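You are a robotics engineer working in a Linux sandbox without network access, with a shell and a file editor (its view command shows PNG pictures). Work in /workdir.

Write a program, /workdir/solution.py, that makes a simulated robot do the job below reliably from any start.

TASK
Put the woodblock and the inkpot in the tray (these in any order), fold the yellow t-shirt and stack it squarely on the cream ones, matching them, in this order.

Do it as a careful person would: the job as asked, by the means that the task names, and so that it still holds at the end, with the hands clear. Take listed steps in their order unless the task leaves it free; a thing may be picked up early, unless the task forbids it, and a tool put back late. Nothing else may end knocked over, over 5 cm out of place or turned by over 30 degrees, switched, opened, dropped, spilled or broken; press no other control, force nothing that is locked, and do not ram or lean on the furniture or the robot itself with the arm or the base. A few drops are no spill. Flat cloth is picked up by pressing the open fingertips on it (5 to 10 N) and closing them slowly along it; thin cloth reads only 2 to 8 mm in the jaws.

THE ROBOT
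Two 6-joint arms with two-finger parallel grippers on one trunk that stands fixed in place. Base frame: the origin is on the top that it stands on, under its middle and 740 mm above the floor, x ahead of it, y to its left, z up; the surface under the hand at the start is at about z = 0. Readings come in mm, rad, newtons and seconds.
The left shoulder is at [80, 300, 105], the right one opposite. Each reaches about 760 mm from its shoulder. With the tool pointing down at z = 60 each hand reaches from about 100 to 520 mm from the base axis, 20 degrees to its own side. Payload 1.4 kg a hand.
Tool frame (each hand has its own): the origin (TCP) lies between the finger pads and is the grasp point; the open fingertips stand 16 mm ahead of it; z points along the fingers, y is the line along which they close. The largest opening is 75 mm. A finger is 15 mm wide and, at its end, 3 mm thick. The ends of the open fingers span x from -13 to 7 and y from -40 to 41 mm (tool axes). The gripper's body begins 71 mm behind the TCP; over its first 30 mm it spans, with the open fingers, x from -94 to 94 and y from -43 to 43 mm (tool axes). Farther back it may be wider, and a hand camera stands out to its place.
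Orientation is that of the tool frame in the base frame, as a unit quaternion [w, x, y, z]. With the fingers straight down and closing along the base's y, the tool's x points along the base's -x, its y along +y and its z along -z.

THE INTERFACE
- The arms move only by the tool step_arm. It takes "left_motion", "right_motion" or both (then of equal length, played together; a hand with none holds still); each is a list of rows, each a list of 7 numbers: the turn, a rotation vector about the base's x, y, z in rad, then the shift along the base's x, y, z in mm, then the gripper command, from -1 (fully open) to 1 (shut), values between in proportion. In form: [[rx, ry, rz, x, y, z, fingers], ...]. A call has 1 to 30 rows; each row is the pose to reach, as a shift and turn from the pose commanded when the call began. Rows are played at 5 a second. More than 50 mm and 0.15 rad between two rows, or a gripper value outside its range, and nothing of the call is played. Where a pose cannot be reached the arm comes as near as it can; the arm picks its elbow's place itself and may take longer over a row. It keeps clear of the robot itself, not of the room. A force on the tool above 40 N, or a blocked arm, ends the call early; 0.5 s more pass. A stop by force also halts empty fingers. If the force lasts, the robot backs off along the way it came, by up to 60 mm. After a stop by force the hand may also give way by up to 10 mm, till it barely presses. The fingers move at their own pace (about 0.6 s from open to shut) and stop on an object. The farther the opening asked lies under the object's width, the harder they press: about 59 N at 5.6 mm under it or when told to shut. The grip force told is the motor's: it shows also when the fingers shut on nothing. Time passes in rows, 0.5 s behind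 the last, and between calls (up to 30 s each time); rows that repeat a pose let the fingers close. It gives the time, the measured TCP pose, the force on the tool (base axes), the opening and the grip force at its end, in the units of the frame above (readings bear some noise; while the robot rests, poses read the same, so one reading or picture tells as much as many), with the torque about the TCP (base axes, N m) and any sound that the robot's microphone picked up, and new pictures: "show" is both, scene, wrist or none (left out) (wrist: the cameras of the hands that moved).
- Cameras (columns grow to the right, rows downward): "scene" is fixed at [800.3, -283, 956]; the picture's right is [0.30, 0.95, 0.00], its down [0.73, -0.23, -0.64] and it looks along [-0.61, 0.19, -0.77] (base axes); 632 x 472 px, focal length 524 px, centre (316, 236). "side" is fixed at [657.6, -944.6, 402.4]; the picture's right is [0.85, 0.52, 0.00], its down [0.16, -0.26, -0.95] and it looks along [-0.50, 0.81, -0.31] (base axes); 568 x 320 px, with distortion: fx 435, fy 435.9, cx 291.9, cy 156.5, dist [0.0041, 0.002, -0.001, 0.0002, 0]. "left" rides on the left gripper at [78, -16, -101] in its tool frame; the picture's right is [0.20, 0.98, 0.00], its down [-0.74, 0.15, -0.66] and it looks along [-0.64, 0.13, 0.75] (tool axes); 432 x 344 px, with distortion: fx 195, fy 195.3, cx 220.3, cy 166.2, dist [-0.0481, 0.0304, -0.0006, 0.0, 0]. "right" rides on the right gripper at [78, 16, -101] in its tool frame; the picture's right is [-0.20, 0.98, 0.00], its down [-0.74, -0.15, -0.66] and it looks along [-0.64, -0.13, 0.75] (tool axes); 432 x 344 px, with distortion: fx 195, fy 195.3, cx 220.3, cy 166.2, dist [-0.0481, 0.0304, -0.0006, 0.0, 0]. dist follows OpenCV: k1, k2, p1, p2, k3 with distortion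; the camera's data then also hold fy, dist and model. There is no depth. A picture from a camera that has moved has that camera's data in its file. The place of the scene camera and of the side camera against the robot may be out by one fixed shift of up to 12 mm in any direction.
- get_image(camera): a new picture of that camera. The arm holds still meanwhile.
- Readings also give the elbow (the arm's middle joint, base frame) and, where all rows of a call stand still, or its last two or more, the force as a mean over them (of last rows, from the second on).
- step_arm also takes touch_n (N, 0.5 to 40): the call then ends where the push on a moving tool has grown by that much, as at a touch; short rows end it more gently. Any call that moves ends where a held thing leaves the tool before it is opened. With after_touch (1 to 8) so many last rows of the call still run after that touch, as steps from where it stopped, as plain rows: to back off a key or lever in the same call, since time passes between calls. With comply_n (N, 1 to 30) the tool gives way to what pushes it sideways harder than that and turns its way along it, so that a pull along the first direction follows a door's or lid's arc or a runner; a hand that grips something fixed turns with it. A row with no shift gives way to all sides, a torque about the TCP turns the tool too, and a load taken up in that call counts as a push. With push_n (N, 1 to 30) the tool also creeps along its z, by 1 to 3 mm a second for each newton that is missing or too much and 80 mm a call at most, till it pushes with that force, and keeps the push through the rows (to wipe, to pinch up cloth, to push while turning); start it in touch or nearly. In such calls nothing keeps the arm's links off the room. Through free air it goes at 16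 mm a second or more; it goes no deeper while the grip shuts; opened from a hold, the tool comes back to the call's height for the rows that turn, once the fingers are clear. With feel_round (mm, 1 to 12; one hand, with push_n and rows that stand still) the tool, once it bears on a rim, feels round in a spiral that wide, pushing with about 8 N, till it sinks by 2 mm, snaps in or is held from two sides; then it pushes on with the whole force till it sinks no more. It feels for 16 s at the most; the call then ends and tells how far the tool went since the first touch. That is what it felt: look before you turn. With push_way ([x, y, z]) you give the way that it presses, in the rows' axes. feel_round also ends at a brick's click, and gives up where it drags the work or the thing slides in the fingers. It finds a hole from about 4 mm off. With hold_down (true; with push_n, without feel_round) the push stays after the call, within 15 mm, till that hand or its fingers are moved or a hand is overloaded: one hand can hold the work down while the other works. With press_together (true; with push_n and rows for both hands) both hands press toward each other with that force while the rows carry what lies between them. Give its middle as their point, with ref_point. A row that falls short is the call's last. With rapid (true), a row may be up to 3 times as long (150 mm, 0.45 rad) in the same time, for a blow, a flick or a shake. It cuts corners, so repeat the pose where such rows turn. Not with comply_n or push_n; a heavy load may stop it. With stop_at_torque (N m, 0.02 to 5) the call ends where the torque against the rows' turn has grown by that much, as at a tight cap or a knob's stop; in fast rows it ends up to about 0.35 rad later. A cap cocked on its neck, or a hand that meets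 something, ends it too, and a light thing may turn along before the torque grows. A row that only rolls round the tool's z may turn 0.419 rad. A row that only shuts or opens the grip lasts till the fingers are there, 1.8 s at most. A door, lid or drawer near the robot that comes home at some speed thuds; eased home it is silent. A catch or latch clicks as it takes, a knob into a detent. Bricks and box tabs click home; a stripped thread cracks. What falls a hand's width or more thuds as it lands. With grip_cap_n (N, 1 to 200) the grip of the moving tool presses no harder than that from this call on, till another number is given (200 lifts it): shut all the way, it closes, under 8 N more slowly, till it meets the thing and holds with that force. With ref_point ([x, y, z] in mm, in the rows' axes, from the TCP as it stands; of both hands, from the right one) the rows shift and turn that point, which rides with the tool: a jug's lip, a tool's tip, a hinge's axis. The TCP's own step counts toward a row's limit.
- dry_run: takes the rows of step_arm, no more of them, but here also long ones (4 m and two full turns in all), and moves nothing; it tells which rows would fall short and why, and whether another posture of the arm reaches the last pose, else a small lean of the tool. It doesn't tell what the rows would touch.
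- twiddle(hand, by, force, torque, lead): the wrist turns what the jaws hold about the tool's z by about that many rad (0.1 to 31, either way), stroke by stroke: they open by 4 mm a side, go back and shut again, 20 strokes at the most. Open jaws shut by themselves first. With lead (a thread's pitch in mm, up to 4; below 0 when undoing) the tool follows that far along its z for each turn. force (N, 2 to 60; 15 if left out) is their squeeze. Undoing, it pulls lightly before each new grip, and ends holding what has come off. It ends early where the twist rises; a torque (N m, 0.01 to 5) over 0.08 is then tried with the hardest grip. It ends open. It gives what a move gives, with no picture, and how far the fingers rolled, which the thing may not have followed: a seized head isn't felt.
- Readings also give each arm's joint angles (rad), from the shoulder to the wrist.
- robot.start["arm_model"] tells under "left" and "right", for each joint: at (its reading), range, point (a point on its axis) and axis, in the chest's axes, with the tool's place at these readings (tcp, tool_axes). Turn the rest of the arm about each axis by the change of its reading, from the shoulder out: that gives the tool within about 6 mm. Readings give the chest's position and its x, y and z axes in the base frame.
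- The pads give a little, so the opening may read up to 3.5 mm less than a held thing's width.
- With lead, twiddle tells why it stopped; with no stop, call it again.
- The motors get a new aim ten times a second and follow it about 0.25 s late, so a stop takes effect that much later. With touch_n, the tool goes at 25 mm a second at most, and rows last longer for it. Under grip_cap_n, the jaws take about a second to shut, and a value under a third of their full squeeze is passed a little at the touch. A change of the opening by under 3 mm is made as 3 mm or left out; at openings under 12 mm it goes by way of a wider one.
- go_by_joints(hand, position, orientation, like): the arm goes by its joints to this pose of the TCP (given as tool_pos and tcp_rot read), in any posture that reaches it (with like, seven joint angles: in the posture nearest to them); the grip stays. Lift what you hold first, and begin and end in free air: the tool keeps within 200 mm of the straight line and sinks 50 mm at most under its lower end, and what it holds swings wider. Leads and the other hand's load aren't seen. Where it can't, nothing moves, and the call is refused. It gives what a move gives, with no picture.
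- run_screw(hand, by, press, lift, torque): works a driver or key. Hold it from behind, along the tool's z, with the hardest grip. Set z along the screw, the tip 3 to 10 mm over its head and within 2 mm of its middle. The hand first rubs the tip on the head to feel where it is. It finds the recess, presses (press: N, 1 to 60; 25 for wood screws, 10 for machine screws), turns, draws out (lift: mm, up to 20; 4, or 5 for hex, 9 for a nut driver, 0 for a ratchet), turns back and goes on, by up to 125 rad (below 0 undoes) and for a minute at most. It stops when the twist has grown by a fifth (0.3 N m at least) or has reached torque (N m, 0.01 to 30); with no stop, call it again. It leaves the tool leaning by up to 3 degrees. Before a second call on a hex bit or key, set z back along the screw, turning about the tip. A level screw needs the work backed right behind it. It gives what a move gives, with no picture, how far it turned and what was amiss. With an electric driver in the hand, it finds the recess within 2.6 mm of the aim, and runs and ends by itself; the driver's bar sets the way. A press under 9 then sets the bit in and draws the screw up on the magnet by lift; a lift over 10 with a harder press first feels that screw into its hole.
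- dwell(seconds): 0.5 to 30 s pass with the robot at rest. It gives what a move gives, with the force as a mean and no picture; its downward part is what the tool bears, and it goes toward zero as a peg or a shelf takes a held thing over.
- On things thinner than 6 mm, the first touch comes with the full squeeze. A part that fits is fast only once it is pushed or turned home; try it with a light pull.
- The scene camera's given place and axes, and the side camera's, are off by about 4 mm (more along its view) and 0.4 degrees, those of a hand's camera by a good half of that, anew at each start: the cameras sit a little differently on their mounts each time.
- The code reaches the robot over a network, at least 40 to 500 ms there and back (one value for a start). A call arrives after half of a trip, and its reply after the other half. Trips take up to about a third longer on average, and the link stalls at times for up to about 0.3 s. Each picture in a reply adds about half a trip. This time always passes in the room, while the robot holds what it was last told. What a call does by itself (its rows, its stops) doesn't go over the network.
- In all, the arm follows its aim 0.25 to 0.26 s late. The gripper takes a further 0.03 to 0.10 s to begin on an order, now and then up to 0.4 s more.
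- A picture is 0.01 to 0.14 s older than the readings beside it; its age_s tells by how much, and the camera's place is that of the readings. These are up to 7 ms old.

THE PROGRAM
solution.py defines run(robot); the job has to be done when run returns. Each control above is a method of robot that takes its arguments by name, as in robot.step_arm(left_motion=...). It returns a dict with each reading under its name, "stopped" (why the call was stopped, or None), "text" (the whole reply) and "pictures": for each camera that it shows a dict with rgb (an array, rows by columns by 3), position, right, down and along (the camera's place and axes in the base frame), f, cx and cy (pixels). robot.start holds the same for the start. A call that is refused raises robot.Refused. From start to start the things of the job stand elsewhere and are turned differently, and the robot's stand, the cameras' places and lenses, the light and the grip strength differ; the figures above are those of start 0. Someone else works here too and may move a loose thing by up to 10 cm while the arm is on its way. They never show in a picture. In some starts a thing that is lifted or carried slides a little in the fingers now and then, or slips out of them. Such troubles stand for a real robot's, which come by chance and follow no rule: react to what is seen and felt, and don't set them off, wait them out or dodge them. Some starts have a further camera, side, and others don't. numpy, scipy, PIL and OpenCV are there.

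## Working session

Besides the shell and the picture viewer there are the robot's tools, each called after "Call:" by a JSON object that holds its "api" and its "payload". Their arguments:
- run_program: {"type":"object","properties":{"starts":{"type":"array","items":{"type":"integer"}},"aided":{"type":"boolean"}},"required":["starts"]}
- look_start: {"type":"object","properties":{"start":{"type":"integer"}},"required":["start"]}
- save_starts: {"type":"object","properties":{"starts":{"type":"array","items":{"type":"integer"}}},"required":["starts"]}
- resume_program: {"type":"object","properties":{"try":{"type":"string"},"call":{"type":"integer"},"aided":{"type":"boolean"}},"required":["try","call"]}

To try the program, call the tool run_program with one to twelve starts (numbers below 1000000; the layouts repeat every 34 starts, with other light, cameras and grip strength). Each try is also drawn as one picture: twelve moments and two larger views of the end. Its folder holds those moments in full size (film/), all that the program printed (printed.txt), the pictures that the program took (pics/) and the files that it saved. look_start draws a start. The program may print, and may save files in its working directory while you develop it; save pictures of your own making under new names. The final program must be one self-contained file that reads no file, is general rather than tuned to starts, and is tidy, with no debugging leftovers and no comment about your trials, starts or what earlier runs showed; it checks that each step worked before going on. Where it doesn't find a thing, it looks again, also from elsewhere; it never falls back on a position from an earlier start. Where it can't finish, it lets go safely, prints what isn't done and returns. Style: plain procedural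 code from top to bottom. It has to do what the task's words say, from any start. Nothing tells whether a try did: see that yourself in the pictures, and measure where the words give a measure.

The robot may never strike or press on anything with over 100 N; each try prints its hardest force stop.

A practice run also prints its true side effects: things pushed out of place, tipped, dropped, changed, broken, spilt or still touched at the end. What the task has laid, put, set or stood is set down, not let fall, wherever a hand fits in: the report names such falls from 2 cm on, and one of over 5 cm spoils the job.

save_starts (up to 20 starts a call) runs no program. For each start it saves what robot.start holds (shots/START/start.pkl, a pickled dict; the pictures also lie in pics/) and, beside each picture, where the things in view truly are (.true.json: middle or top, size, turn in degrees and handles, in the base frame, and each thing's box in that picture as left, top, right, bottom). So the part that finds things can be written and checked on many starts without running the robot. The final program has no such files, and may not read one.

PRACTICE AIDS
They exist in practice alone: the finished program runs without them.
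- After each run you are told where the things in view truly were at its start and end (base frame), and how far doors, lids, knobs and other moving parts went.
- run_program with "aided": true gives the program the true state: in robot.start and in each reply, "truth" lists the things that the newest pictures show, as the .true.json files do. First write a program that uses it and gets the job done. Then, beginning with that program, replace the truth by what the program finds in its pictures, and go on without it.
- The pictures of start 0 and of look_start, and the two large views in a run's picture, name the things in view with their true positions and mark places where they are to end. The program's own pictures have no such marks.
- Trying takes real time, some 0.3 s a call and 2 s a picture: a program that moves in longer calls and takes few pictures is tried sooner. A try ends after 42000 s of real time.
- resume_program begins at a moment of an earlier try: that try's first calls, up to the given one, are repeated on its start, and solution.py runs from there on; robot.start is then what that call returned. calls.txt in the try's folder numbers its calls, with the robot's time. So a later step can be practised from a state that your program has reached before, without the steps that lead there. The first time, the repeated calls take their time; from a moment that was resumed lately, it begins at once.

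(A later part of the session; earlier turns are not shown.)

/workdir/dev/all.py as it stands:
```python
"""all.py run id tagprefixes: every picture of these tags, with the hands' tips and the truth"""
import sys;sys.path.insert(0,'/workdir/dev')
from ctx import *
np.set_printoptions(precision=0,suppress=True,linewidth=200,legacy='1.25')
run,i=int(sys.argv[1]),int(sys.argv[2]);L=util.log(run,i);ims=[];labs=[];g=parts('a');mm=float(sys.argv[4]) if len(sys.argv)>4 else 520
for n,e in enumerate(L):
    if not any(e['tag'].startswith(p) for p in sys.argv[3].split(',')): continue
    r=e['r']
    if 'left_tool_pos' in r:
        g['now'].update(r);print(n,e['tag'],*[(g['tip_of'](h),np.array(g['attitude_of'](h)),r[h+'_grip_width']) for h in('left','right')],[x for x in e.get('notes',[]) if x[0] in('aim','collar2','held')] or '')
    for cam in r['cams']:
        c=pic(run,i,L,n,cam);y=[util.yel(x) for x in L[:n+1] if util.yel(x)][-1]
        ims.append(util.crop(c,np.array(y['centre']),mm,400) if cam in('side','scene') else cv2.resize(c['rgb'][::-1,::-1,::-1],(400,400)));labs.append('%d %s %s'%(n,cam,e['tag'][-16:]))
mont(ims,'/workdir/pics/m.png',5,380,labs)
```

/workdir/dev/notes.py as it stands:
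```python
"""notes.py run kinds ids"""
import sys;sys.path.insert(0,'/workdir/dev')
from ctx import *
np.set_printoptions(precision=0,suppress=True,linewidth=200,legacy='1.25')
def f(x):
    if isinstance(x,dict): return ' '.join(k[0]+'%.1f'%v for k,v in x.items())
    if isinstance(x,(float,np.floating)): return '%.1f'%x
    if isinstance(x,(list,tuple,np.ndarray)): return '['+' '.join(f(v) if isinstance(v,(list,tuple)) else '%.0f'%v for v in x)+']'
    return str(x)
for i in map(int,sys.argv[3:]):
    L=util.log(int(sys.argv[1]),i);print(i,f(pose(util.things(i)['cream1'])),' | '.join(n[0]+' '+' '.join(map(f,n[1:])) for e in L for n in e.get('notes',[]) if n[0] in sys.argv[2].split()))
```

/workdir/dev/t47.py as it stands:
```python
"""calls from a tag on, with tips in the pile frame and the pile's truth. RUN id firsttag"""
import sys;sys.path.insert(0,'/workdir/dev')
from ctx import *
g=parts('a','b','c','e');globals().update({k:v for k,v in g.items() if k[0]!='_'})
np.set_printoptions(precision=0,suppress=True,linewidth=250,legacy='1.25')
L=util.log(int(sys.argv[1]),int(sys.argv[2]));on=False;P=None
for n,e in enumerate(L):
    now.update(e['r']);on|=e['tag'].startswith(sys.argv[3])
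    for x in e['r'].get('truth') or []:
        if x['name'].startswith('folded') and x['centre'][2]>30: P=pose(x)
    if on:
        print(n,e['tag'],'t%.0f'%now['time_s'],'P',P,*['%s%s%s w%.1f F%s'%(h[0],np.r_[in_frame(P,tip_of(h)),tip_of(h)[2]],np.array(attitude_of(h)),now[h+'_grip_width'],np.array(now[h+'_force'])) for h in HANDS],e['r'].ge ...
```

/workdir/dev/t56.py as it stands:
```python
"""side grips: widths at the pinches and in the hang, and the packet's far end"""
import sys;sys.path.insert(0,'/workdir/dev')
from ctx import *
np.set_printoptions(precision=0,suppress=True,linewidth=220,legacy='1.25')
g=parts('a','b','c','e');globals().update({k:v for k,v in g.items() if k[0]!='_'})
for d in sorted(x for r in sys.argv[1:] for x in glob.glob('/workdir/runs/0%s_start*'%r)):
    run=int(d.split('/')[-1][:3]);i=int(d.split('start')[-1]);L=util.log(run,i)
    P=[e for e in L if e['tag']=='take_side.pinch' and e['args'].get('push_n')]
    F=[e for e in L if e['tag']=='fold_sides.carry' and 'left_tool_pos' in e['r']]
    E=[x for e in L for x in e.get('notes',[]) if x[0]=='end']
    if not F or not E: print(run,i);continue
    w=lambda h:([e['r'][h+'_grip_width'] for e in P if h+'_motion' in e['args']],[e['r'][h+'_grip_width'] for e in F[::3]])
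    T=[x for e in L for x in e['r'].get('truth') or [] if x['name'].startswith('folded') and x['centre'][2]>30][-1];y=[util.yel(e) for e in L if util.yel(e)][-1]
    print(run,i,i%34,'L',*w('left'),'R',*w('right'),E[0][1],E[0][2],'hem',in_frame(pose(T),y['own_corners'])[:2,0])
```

```bash
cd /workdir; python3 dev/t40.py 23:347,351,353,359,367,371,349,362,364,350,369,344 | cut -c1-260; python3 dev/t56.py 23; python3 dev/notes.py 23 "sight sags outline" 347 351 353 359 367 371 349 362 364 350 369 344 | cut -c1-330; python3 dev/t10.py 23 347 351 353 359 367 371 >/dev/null
```

```text
347 7 out 139 end [404. -74.] dy -56 clear  66 rR 156 rL 512 dist 201 z 10 [  8. -18.] [ 7. 12.] [(4.1, 5.4), (4.1, 5.1)] hem [-45. -37.] C [0. 0.] D [-8. 53.] (array([-112.,  -76.]), array([114., 101.])) 47.0
351 11 out  56 end [387. -67.] dy -85 clear  70 rR 183 rL 506 dist 219 z  7 [-5. -5.] [7. 7.] [(4.5, 4.5), (4.5, 4.4)] hem [-22. -38.] C [ -8. -39.] D [-23.  49.] (array([-116.,  -76.]), array([120.,  97.])) 41.0
353 13 out   0 end [367. -41.] dy -71 clear  80 rR 191 rL 477 dist 224 z  3 [ 8. -1.] [7. 6.] [(5.3, 4.0), (5.4, 3.8)] hem [-86. -24.] C [-32. -35.] D [ 6. 24.] (array([-104.,  -90.]), array([104.,  97.])) 33.0
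359 19 out  19 end [376. -43.] dy -83 clear  61 rR 204 rL 477 dist 234 z  5 [-0.  2.] [8. 1.] [(5.0, 4.0), (5.0, 3.9)] hem [-41. -48.] C [13. 37.] D [-16.  34.] (array([-116.,  -89.]), array([110.,  97.])) 35.0
367 27 out 125 end [404. -92.] dy -77 clear  74 rR 173 rL 531 dist 232 z 10 [11. -2.] [2. 3.] [(3.1, 7.2), (3.1, 4.4)] hem [-23. -25.] C [-11. -21.] D [ 6. 48.] (array([-115.,  -70.]), array([118.,  93.])) 44.0
371 31 out  57 end [388. -35.] dy -73 clear  64 rR 165 rL 482 dist 218 z  6 [  6. -13.] [6. 3.] [(4.6, 6.8), (4.6, 6.5)] hem [-95. -56.] C [-13. -21.] D [20. 33.] (array([-108.,  -86.]), array([110.,  97.])) 36.0
349 9 out 145 end [408. -40.] dy -38 clear  54 rR 135 rL 446 dist 222 z  3 [-3. -6.] [3. 4.] [(6.3, 6.8), (6.3, 6.5)] hem [-101.  -56.] C [ 50. 125.] D [-41.  28.] (array([-120.,  -93.]), array([ 86., 145.])) 32.0
362 22 out 115 end [399. -85.] dy -39 clear  37 rR 149 rL 489 dist 224 z  5 [ 2. -4.] [6. 7.] [(6.1, 5.0), (6.1, 4.7)] hem [-66. -85.] C [-31. -29.] D [-33.  32.] (array([-117.,  -84.]), array([97., 66.])) 40.0
364 24 out 111 end [397. -75.] dy -47 clear  52 rR 138 rL 494 dist 222 z  9 [ -2. -13.] [-1.  4.] [(4.1, 6.7), (4.1, 3.8)] hem [-38. -48.] C [-26. -24.] D [-8. 22.] (array([-117.,  -83.]), array([121.,  84.])) 38.0
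350 10 out   7 end [373. 125.] dy -94 clear  78 rR 250 rL 339 dist 235 z  2 [7. 9.] [12.  6.] [(4.0, 6.5), (4.0, 6.2)] hem [-108.  -48.] C [11. 14.] D [-1. 28.] (array([-115.,  -83.]), array([105.,  97.])) 34.0
369 29 out   6 end [370.  27.] dy -93 clear  83 rR 224 rL 428 dist 219 z  7 [-5. -8.] [4. 7.] [(7.2, 7.5), (7.2, 6.6)] hem [-70. -63.] C [ -8. -35.] D [-2. 20.] (array([-101.,  -79.]), array([114.,  91.])) 31.0
344 4 out  33 end [373. -50.] dy -67 clear  61 rR 173 rL 466 dist 229 z  0 [-5. -6.] [-7. -3.] [(4.4, 5.9), (4.6, 5.5)] hem [-83. -65.] C [-34. -36.] D [-3. 29.] (array([-99., -93.]), array([109.,  87.])) 35.0
23 344 4 L [2.9, 4.8] [4.6, 4.6] R [5.9] [5.5, 3.5] [-99. -93.] [109.  87.] hem [-83. -65.]
23 347 7 L [4.4] [4.1, 4.1] R [5.4] [5.1, 5.1] [-112.  -76.] [114. 101.] hem [-45. -37.]
23 349 9 L [6.9] [6.3, 6.1] R [13.3] [6.5, 6.1] [-120.  -93.] [ 86. 145.] hem [-101.  -56.]
23 350 10 L [4.2] [4.0, 3.9] R [3.5, 6.5] [6.2, 6.1] [-115.  -83.] [105.  97.] hem [-108.  -48.]
23 351 11 L [4.7] [4.5, 4.5] R [4.5] [4.4, 4.2] [-116.  -76.] [120.  97.] hem [-22. -38.]
23 353 13 L [5.7] [5.4, 5.5] R [4.0] [3.8, 3.7] [-104.  -90.] [104.  97.] hem [-86. -24.]
23 359 19 L [5.2] [5.0, 5.0] R [4.0] [3.9, 3.8] [-116.  -89.] [110.  97.] hem [-41. -48.]
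23 362 22 L [7.0] [6.1, 6.1] R [5.0] [4.7, 4.3] [-117.  -84.] [97. 66.] hem [-66. -85.]
23 364 24 L [4.1] [4.1, 4.1] R [6.7] [3.8, 3.8] [-117.  -83.] [121.  84.] hem [-38. -48.]
23 367 27 L [3.4] [3.1, 3.1] R [7.2] [4.4, 4.3] [-115.  -70.] [118.  93.] hem [-23. -25.]
23 369 29 L [7.5] [7.2, 7.2] R [7.5] [6.6, 6.4] [-101.  -79.] [114.  91.] hem [-70. -63.]
23 371 31 L [6.8] [4.6, 4.6] R [6.8] [6.5, 4.6] [-108.  -86.] [110.  97.] hem [-95. -56.]
347 [394 28 -1] sight left [-24 4] [414 23 0] | sight right [-22 30] [414 23 0] | sags l2.0 r30.3 | outline [-107 -85] [107 103] 92.3
351 [409 147 13] sight left [-12 -4] [416 28 7] | sight right [-15 28] [416 28 7] | sags l1.0 r18.9 | outline [-113 -95] [120 96] 88.1
353 [382 62 -1] sight left [4 6] [368 60 0] | sight right [0 22] [368 60 0] | sags l-6.7 r26.7 | outline [-119 -102] [115 96] 89.7
359 [410 190 -5] sight left [-23 -17] [393 32 -10] | sight right [-12 2] [393 32 -10] | sags l-3.3 r28.6 | outline [-112 -106] [120 104] 85.0
367 [371 -3 -2] sight left [-4 2] [380 -8 -1] | sight right [-16 35] [380 -8 -1] | sags l2.9 r30.8 | outline [-111 -85] [124 93] 90.7
371 [356 91 21] sight left [-13 -3] [367 98 21] | sight right [-12 21] [367 98 21] | sags l-3.8 r30.8 | outline [-113 -97] [105 95] 90.0
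349 [339 78 7] sight left [-23 -1] [358 76 8] | sight right [-19 -5] [358 76 8] | sags l-2.4 r1.7 | outline [-111 -99] [103 108] 90.4
362 [389 -15 -15] sight left [0 15] [370 -22 -14] | sight right [18 5] [370 -22 -14] | sags l-5.4 r-4.0 | outline [-115 -92] [104 93] 86.8
364 [404 100 7] sight left [-4 -2] [391 22 -2] | sight right [-4 2] [391 22 -2] | sags l1.3 r5.4 | outline [-130 -90] [135 97] 90.3
350 [421 364 8] sight left [-4 -13] [411 220 3] | sags l-4.2 r6.7 | outline [-118 -87] [100 101] 90.0
369 [463 376 3] sight left [2 0] [424 106 0] | sight right [13 6] [424 106 0] | sags l5.3 r6.6 | outline [-103 -99] [115 101] 92.5
344 [412 34 -2] sight left [11 -4] [400 38 0] | sight right [26 -11] [400 38 0] | sags l-5.6 r-9.4 | outline [-104 -98] [118 92] 88.9
```

View /workdir/pics/m.png

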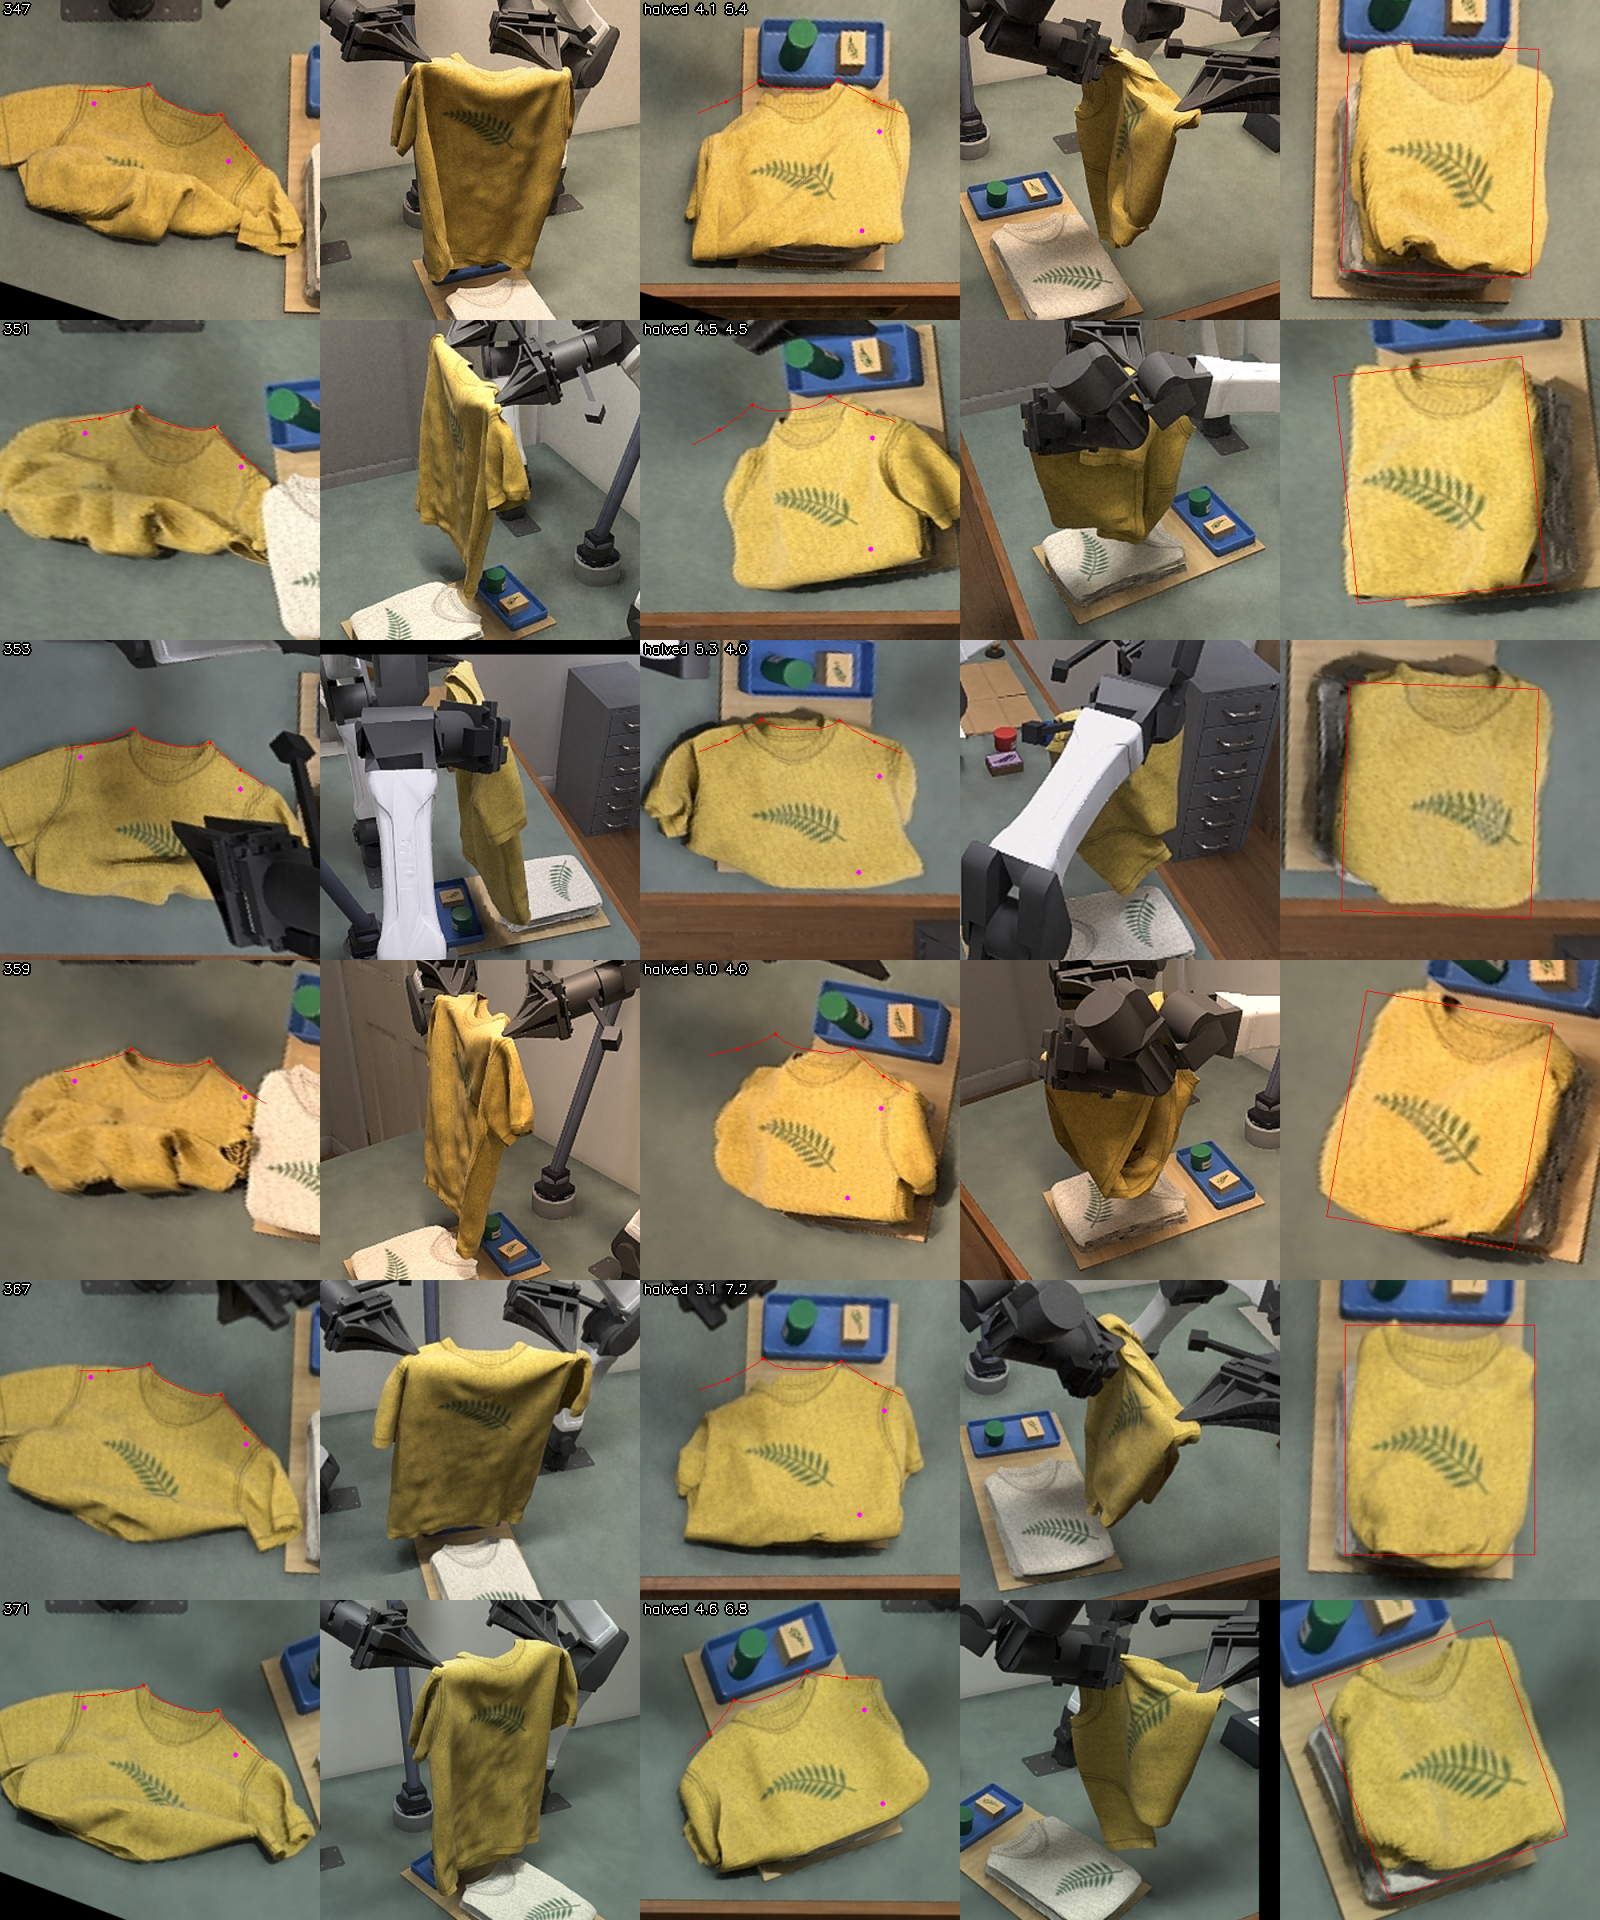

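```bash
cd /workdir && python3 dev/t10.py 23 349 362 364 350 369 344 >/dev/null; cp pics/m.png pics/m1.png; python3 dev/all.py 23 349 halve.carry,halved_length,take_side,fold_sides,pat,flaws 420 2>&1 | tail -1 >/dev/null; python3 dev/t47.py 23 349 take_shoulders.hover | cut -c1-220 | head -40
```

```text
28 take_shoulders.hover t76 P [339.  78.   7.] l[ -69. -149.   35.][-126.    1.   -1.] w60.0 F[-1.  2.  0.] r[-194. -353.   36.][-71. -20.   0.] w60.3 F[ 0. -0.  0.]  [('collar2', 0, array([-3., -6.])), ('collar2', 0, ar
29 take_shoulders.pinch t79 P [339.  78.   7.] l[ -79. -152.    7.][-126.   -0.    0.] w28.1 F[ 0.  2. -0.] r[-193. -352.    8.][-70. -21.  -0.] w28.3 F[0. 0. 2.]  
30 take_shoulders.pinch t90 P [339.  78.   7.] l[ -75. -156.    4.][-126.   -0.    2.] w2.4 F[-0. -1.  8.] r[-188. -348.    7.][-71. -22.   1.] w2.2 F[ 1. -2.  8.]  [('held', {'left': 2.4, 'right': 2.2})]
31 halve.carry t96 P [339.  78.   7.] l[-100.   91.  484.][-93.  29.  73.] w1.9 F[ 0. -0. -0.] r[-164. -133.  495.][-42.  32.  72.] w1.9 F[ 2.  0. -1.]  
32 halve.carry t96 P [339.  78.   7.] l[-100.   91.  484.][-93.  29.  73.] w1.9 F[ 0. -0. -0.] r[-164. -133.  495.][-42.  32.  72.] w1.9 F[ 2.  0. -1.]  
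33 halve.carry t100 P [339.  78.   7.] l[141.  61. 235.][-93.  -0.  35.] w1.9 F[0. 0. 0.] r[ 131. -177.  219.][-35.  32.  27.] w1.9 F[-0.  1.  0.]  
34 halve.carry t100 P [339.  78.   7.] l[141.  61. 235.][-93.  -0.  35.] w1.9 F[0. 0. 0.] r[ 131. -177.  219.][-35.  32.  27.] w1.9 F[-0.  1.  0.]  
35 halve.carry t104 P [339.  78.   7.] l[-67.  56.  81.][-92.  -0.   1.] w1.9 F[ 2. -1.  0.] r[ -54. -175.   71.][-38.   0.  -0.] w1.9 F[2. 0. 1.]  
36 halve.carry t105 P [339.  78.   7.] l[-87.  54.  56.][-92.  -0.   0.] w1.9 F[2. 0. 1.] r[ -77. -176.   56.][-38.   0.   0.] w1.9 F[ 1.  1. -0.]  
37 halve.let_go t107 P [339.  78.   7.] l[-89.  56.  99.][-92.   0.  -0.] w33.9 F[-2.  1. -2.] r[ -81. -176.   99.][-38.  -0.  -0.] w34.0 F[-1. -2. -1.]  
38 halved_length.clear_view t109 P [339.  78.   7.] l[-75. 120. 171.][-30.  15.   0.] w33.9 F[ 0. -1.  1.] r[-148. -207.  172.][45. 15.  5.] w34.0 F[ 0. -0. -1.]  [('lengths', [221.5, 220.5, 217.5], array([222.,  12.,   
39 take_side.hover t112 P [339.  78.   7.] l[68. 38. 87.][8. 5. 0.] w59.8 F[0. 0. 0.] r[-148. -207.  172.][45. 15.  5.] w34.0 F[-0.  0.  0.]  [('aim', 'left', array([194.,  87.]), array([199.,  87.]))]
40 take_side.pinch t113 P [339.  78.   7.] l[70. 41. 55.][ 8.  5. -0.] w59.8 F[ 0. -1.  5.] r[-148. -207.  172.][45. 15.  5.] w34.0 F[ 1.  1. -0.]  
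41 take_side.pinch t121 P [339.  78.   7.] l[70. 40. 53.][ 8.  6. -1.] w6.9 F[-0.  1. 10.] r[-148. -207.  172.][45. 15.  5.] w34.0 F[0. 1. 0.]  [('held', {'left': 6.9})]
42 take_side.hover t123 P [339.  78.   7.] l[72. 39. 61.][  8.  -1. -42.] w6.8 F[-2.  5. 13.] r[-46.  34.  89.][ 8. 20.  1.] w60.0 F[-1. -2. -1.]  [('aim', 'right', array([79., 83.]), array([75., 83.]))]
43 take_side.pinch t125 P [340.  77.   7.] l[71. 38. 64.][  8.   0. -57.] w6.8 F[-1.  5.  9.] r[-55.  34.  54.][ 8. 20.  0.] w60.0 F[-0. -1.  1.]  
44 take_side.pinch t126 P [340.  77.   7.] l[71. 38. 63.][  8.   0. -57.] w6.8 F[-1.  4.  8.] r[-54.  33.  54.][ 8. 20. -1.] w60.0 F[-2. -3.  1.]  
45 take_side.pinch t129 P [340.  77.   7.] l[70. 37. 72.][  8.  -1. -59.] w6.3 F[ 0. -0.  0.] r[-52.  22.  56.][ 9. 22. -3.] w13.3 F[0. 1. 0.] stopped in row 5 (right hand): the held thing left the tool; the commanded po
46 take_side.pinch t135 P [340.  77.   7.] l[70. 37. 70.][  8.  -1. -58.] w6.3 F[-0.  0.  0.] r[-52.  24.  55.][ 9. 22. -2.] w6.8 F[-0. -1.  2.]  [('held', {'right': 6.8}), ('sags', {'left': -2.3613308878489363, 'right':
47 fold_sides.carry t139 P [340.  77.   7.] l[ 78.  72. 412.][  8.  24. -69.] w6.3 F[-1. -0. -1.] r[-40.  55. 410.][ 7.  9. 74.] w6.5 F[1. 0. 1.]  
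48 fold_sides.carry t139 P [340.  77.   7.] l[ 78.  72. 412.][  8.  24. -69.] w6.3 F[-1. -0. -1.] r[-40.  55. 410.][ 7.  9. 74.] w6.5 F[1. 0. 1.]  
49 fold_sides.carry t142 P [340.  77.   7.] l[ 87. -98. 212.][  8.  10. -40.] w6.3 F[ 0. -1.  1.] r[ -48. -114.  217.][11.  1. 46.] w6.3 F[-1. -0. -2.]  
50 fold_sides.carry t142 P [340.  77.   7.] l[ 87. -98. 212.][  8.  10. -40.] w6.3 F[ 0. -1.  1.] r[ -48. -114.  217.][11.  1. 46.] w6.3 F[-1. -0. -2.]  
51 fold_sides.carry t145 P [340.  77.   7.] l[83. 55. 72.][  9.  -1. -50.] w6.1 F[-2. -0.  1.] r[-47.  52.  79.][ 8. 31.  1.] w6.1 F[-0. -2. -0.]  
52 fold_sides.carry t146 P [340.  77.   7.] l[86. 64. 66.][  9.   0. -51.] w6.1 F[-0. -1.  2.] r[-46.  59.  63.][ 9. 30. -0.] w6.1 F[ 1. -3. -2.]  
53 fold_sides.let_go t153 P [340.  77.   7.] l[92. 86. 98.][  8.   1. -50.] w24.0 F[-1.  1. -1.] r[-66.  62. 102.][10. 29. -0.] w24.3 F[-0. -2. -2.]  
54 pat t153 P [340.  77.   7.] l[92. 86. 98.][  8.   1. -50.] w24.0 F[-1.  1. -1.] r[-66.  62. 102.][10. 29. -0.] w24.3 F[-0. -2. -2.]  
55 pat t153 P [340.  77.   7.] l[92. 86. 98.][  8.   1. -50.] w24.0 F[-1.  1. -1.] r[-66.  62. 102.][10. 29. -0.] w24.3 F[-0. -2. -2.]  [('laid', array([-121.,  -86.]), array([ 97., 105.]), array([-92.,  23.]), 53.0)]
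56 pat.hover t156 P [340.  77.   7.] l[-52.  67. 116.][-38.   1.   1.] w30.0 F[ 1. -0.  2.] r[ -96. -368.  170.][ 0. 15.  5.] w24.3 F[ 0. -0. -1.]  
57 pat.pat t164 P [340.  77.   7.] l[ 78. -27. 113.][-33.  15.   0.] w30.0 F[-1.  1. -2.] r[ -96. -369.  169.][-0. 15.  5.] w24.3 F[0. 0. 0.]  
58 pat.pat t168 P [340.  77.   7.] l[-44. -74. 116.][-51.  10.  -0.] w30.0 F[-1.  0. -0.] r[ -96. -369.  169.][-0. 15.  5.] w24.3 F[0. 1. 1.]  
59 flaws.clear_view t170 P [340.  77.   7.] l[-73. 125. 171.][-31.  10.   0.] w30.0 F[-0.  0. -1.] r[-105. -368.  171.][-0. 15.  5.] w24.3 F[-1.  1. -2.]  [('outline', array([-111.,  -99.]), array([103., 108.]), 90.44050
60 flaws t170 P [340.  77.   7.] l[-73. 125. 171.][-31.  10.   0.] w30.0 F[-0.  0. -1.] r[-105. -368.  171.][-0. 15.  5.] w24.3 F[-1.  1. -2.]  [('end', array([-120.,  -93.]), array([ 86., 145.]), array([-92.,  21.]), 32
61 flaws.wrist_views t172 P [340.  77.   7.] l[-73. 124. 171.][-31.  10.   0.] w30.0 F[0. 0. 1.] r[ -92. -398.  169.][ 0. 14.  5.] w50.2 F[ 0. -0.  0.]  
62 flaws.wrist_views t174 P [340.  77.   7.] l[ 40. -47. 169.][  0.  16. -11.] w75.0 F[-2.  1. -1.] r[ -92. -398.  169.][ 0. 14.  5.] w50.2 F[0. 1. 0.]  
63 flaws.wrist_views t176 P [340.  77.   7.] l[-77.  36. 170.][ -0.  14. -10.] w75.0 F[ 1. -0. -0.] r[ -92. -398.  169.][ 0. 14.  5.] w50.2 F[-0. -1. -0.]  
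```

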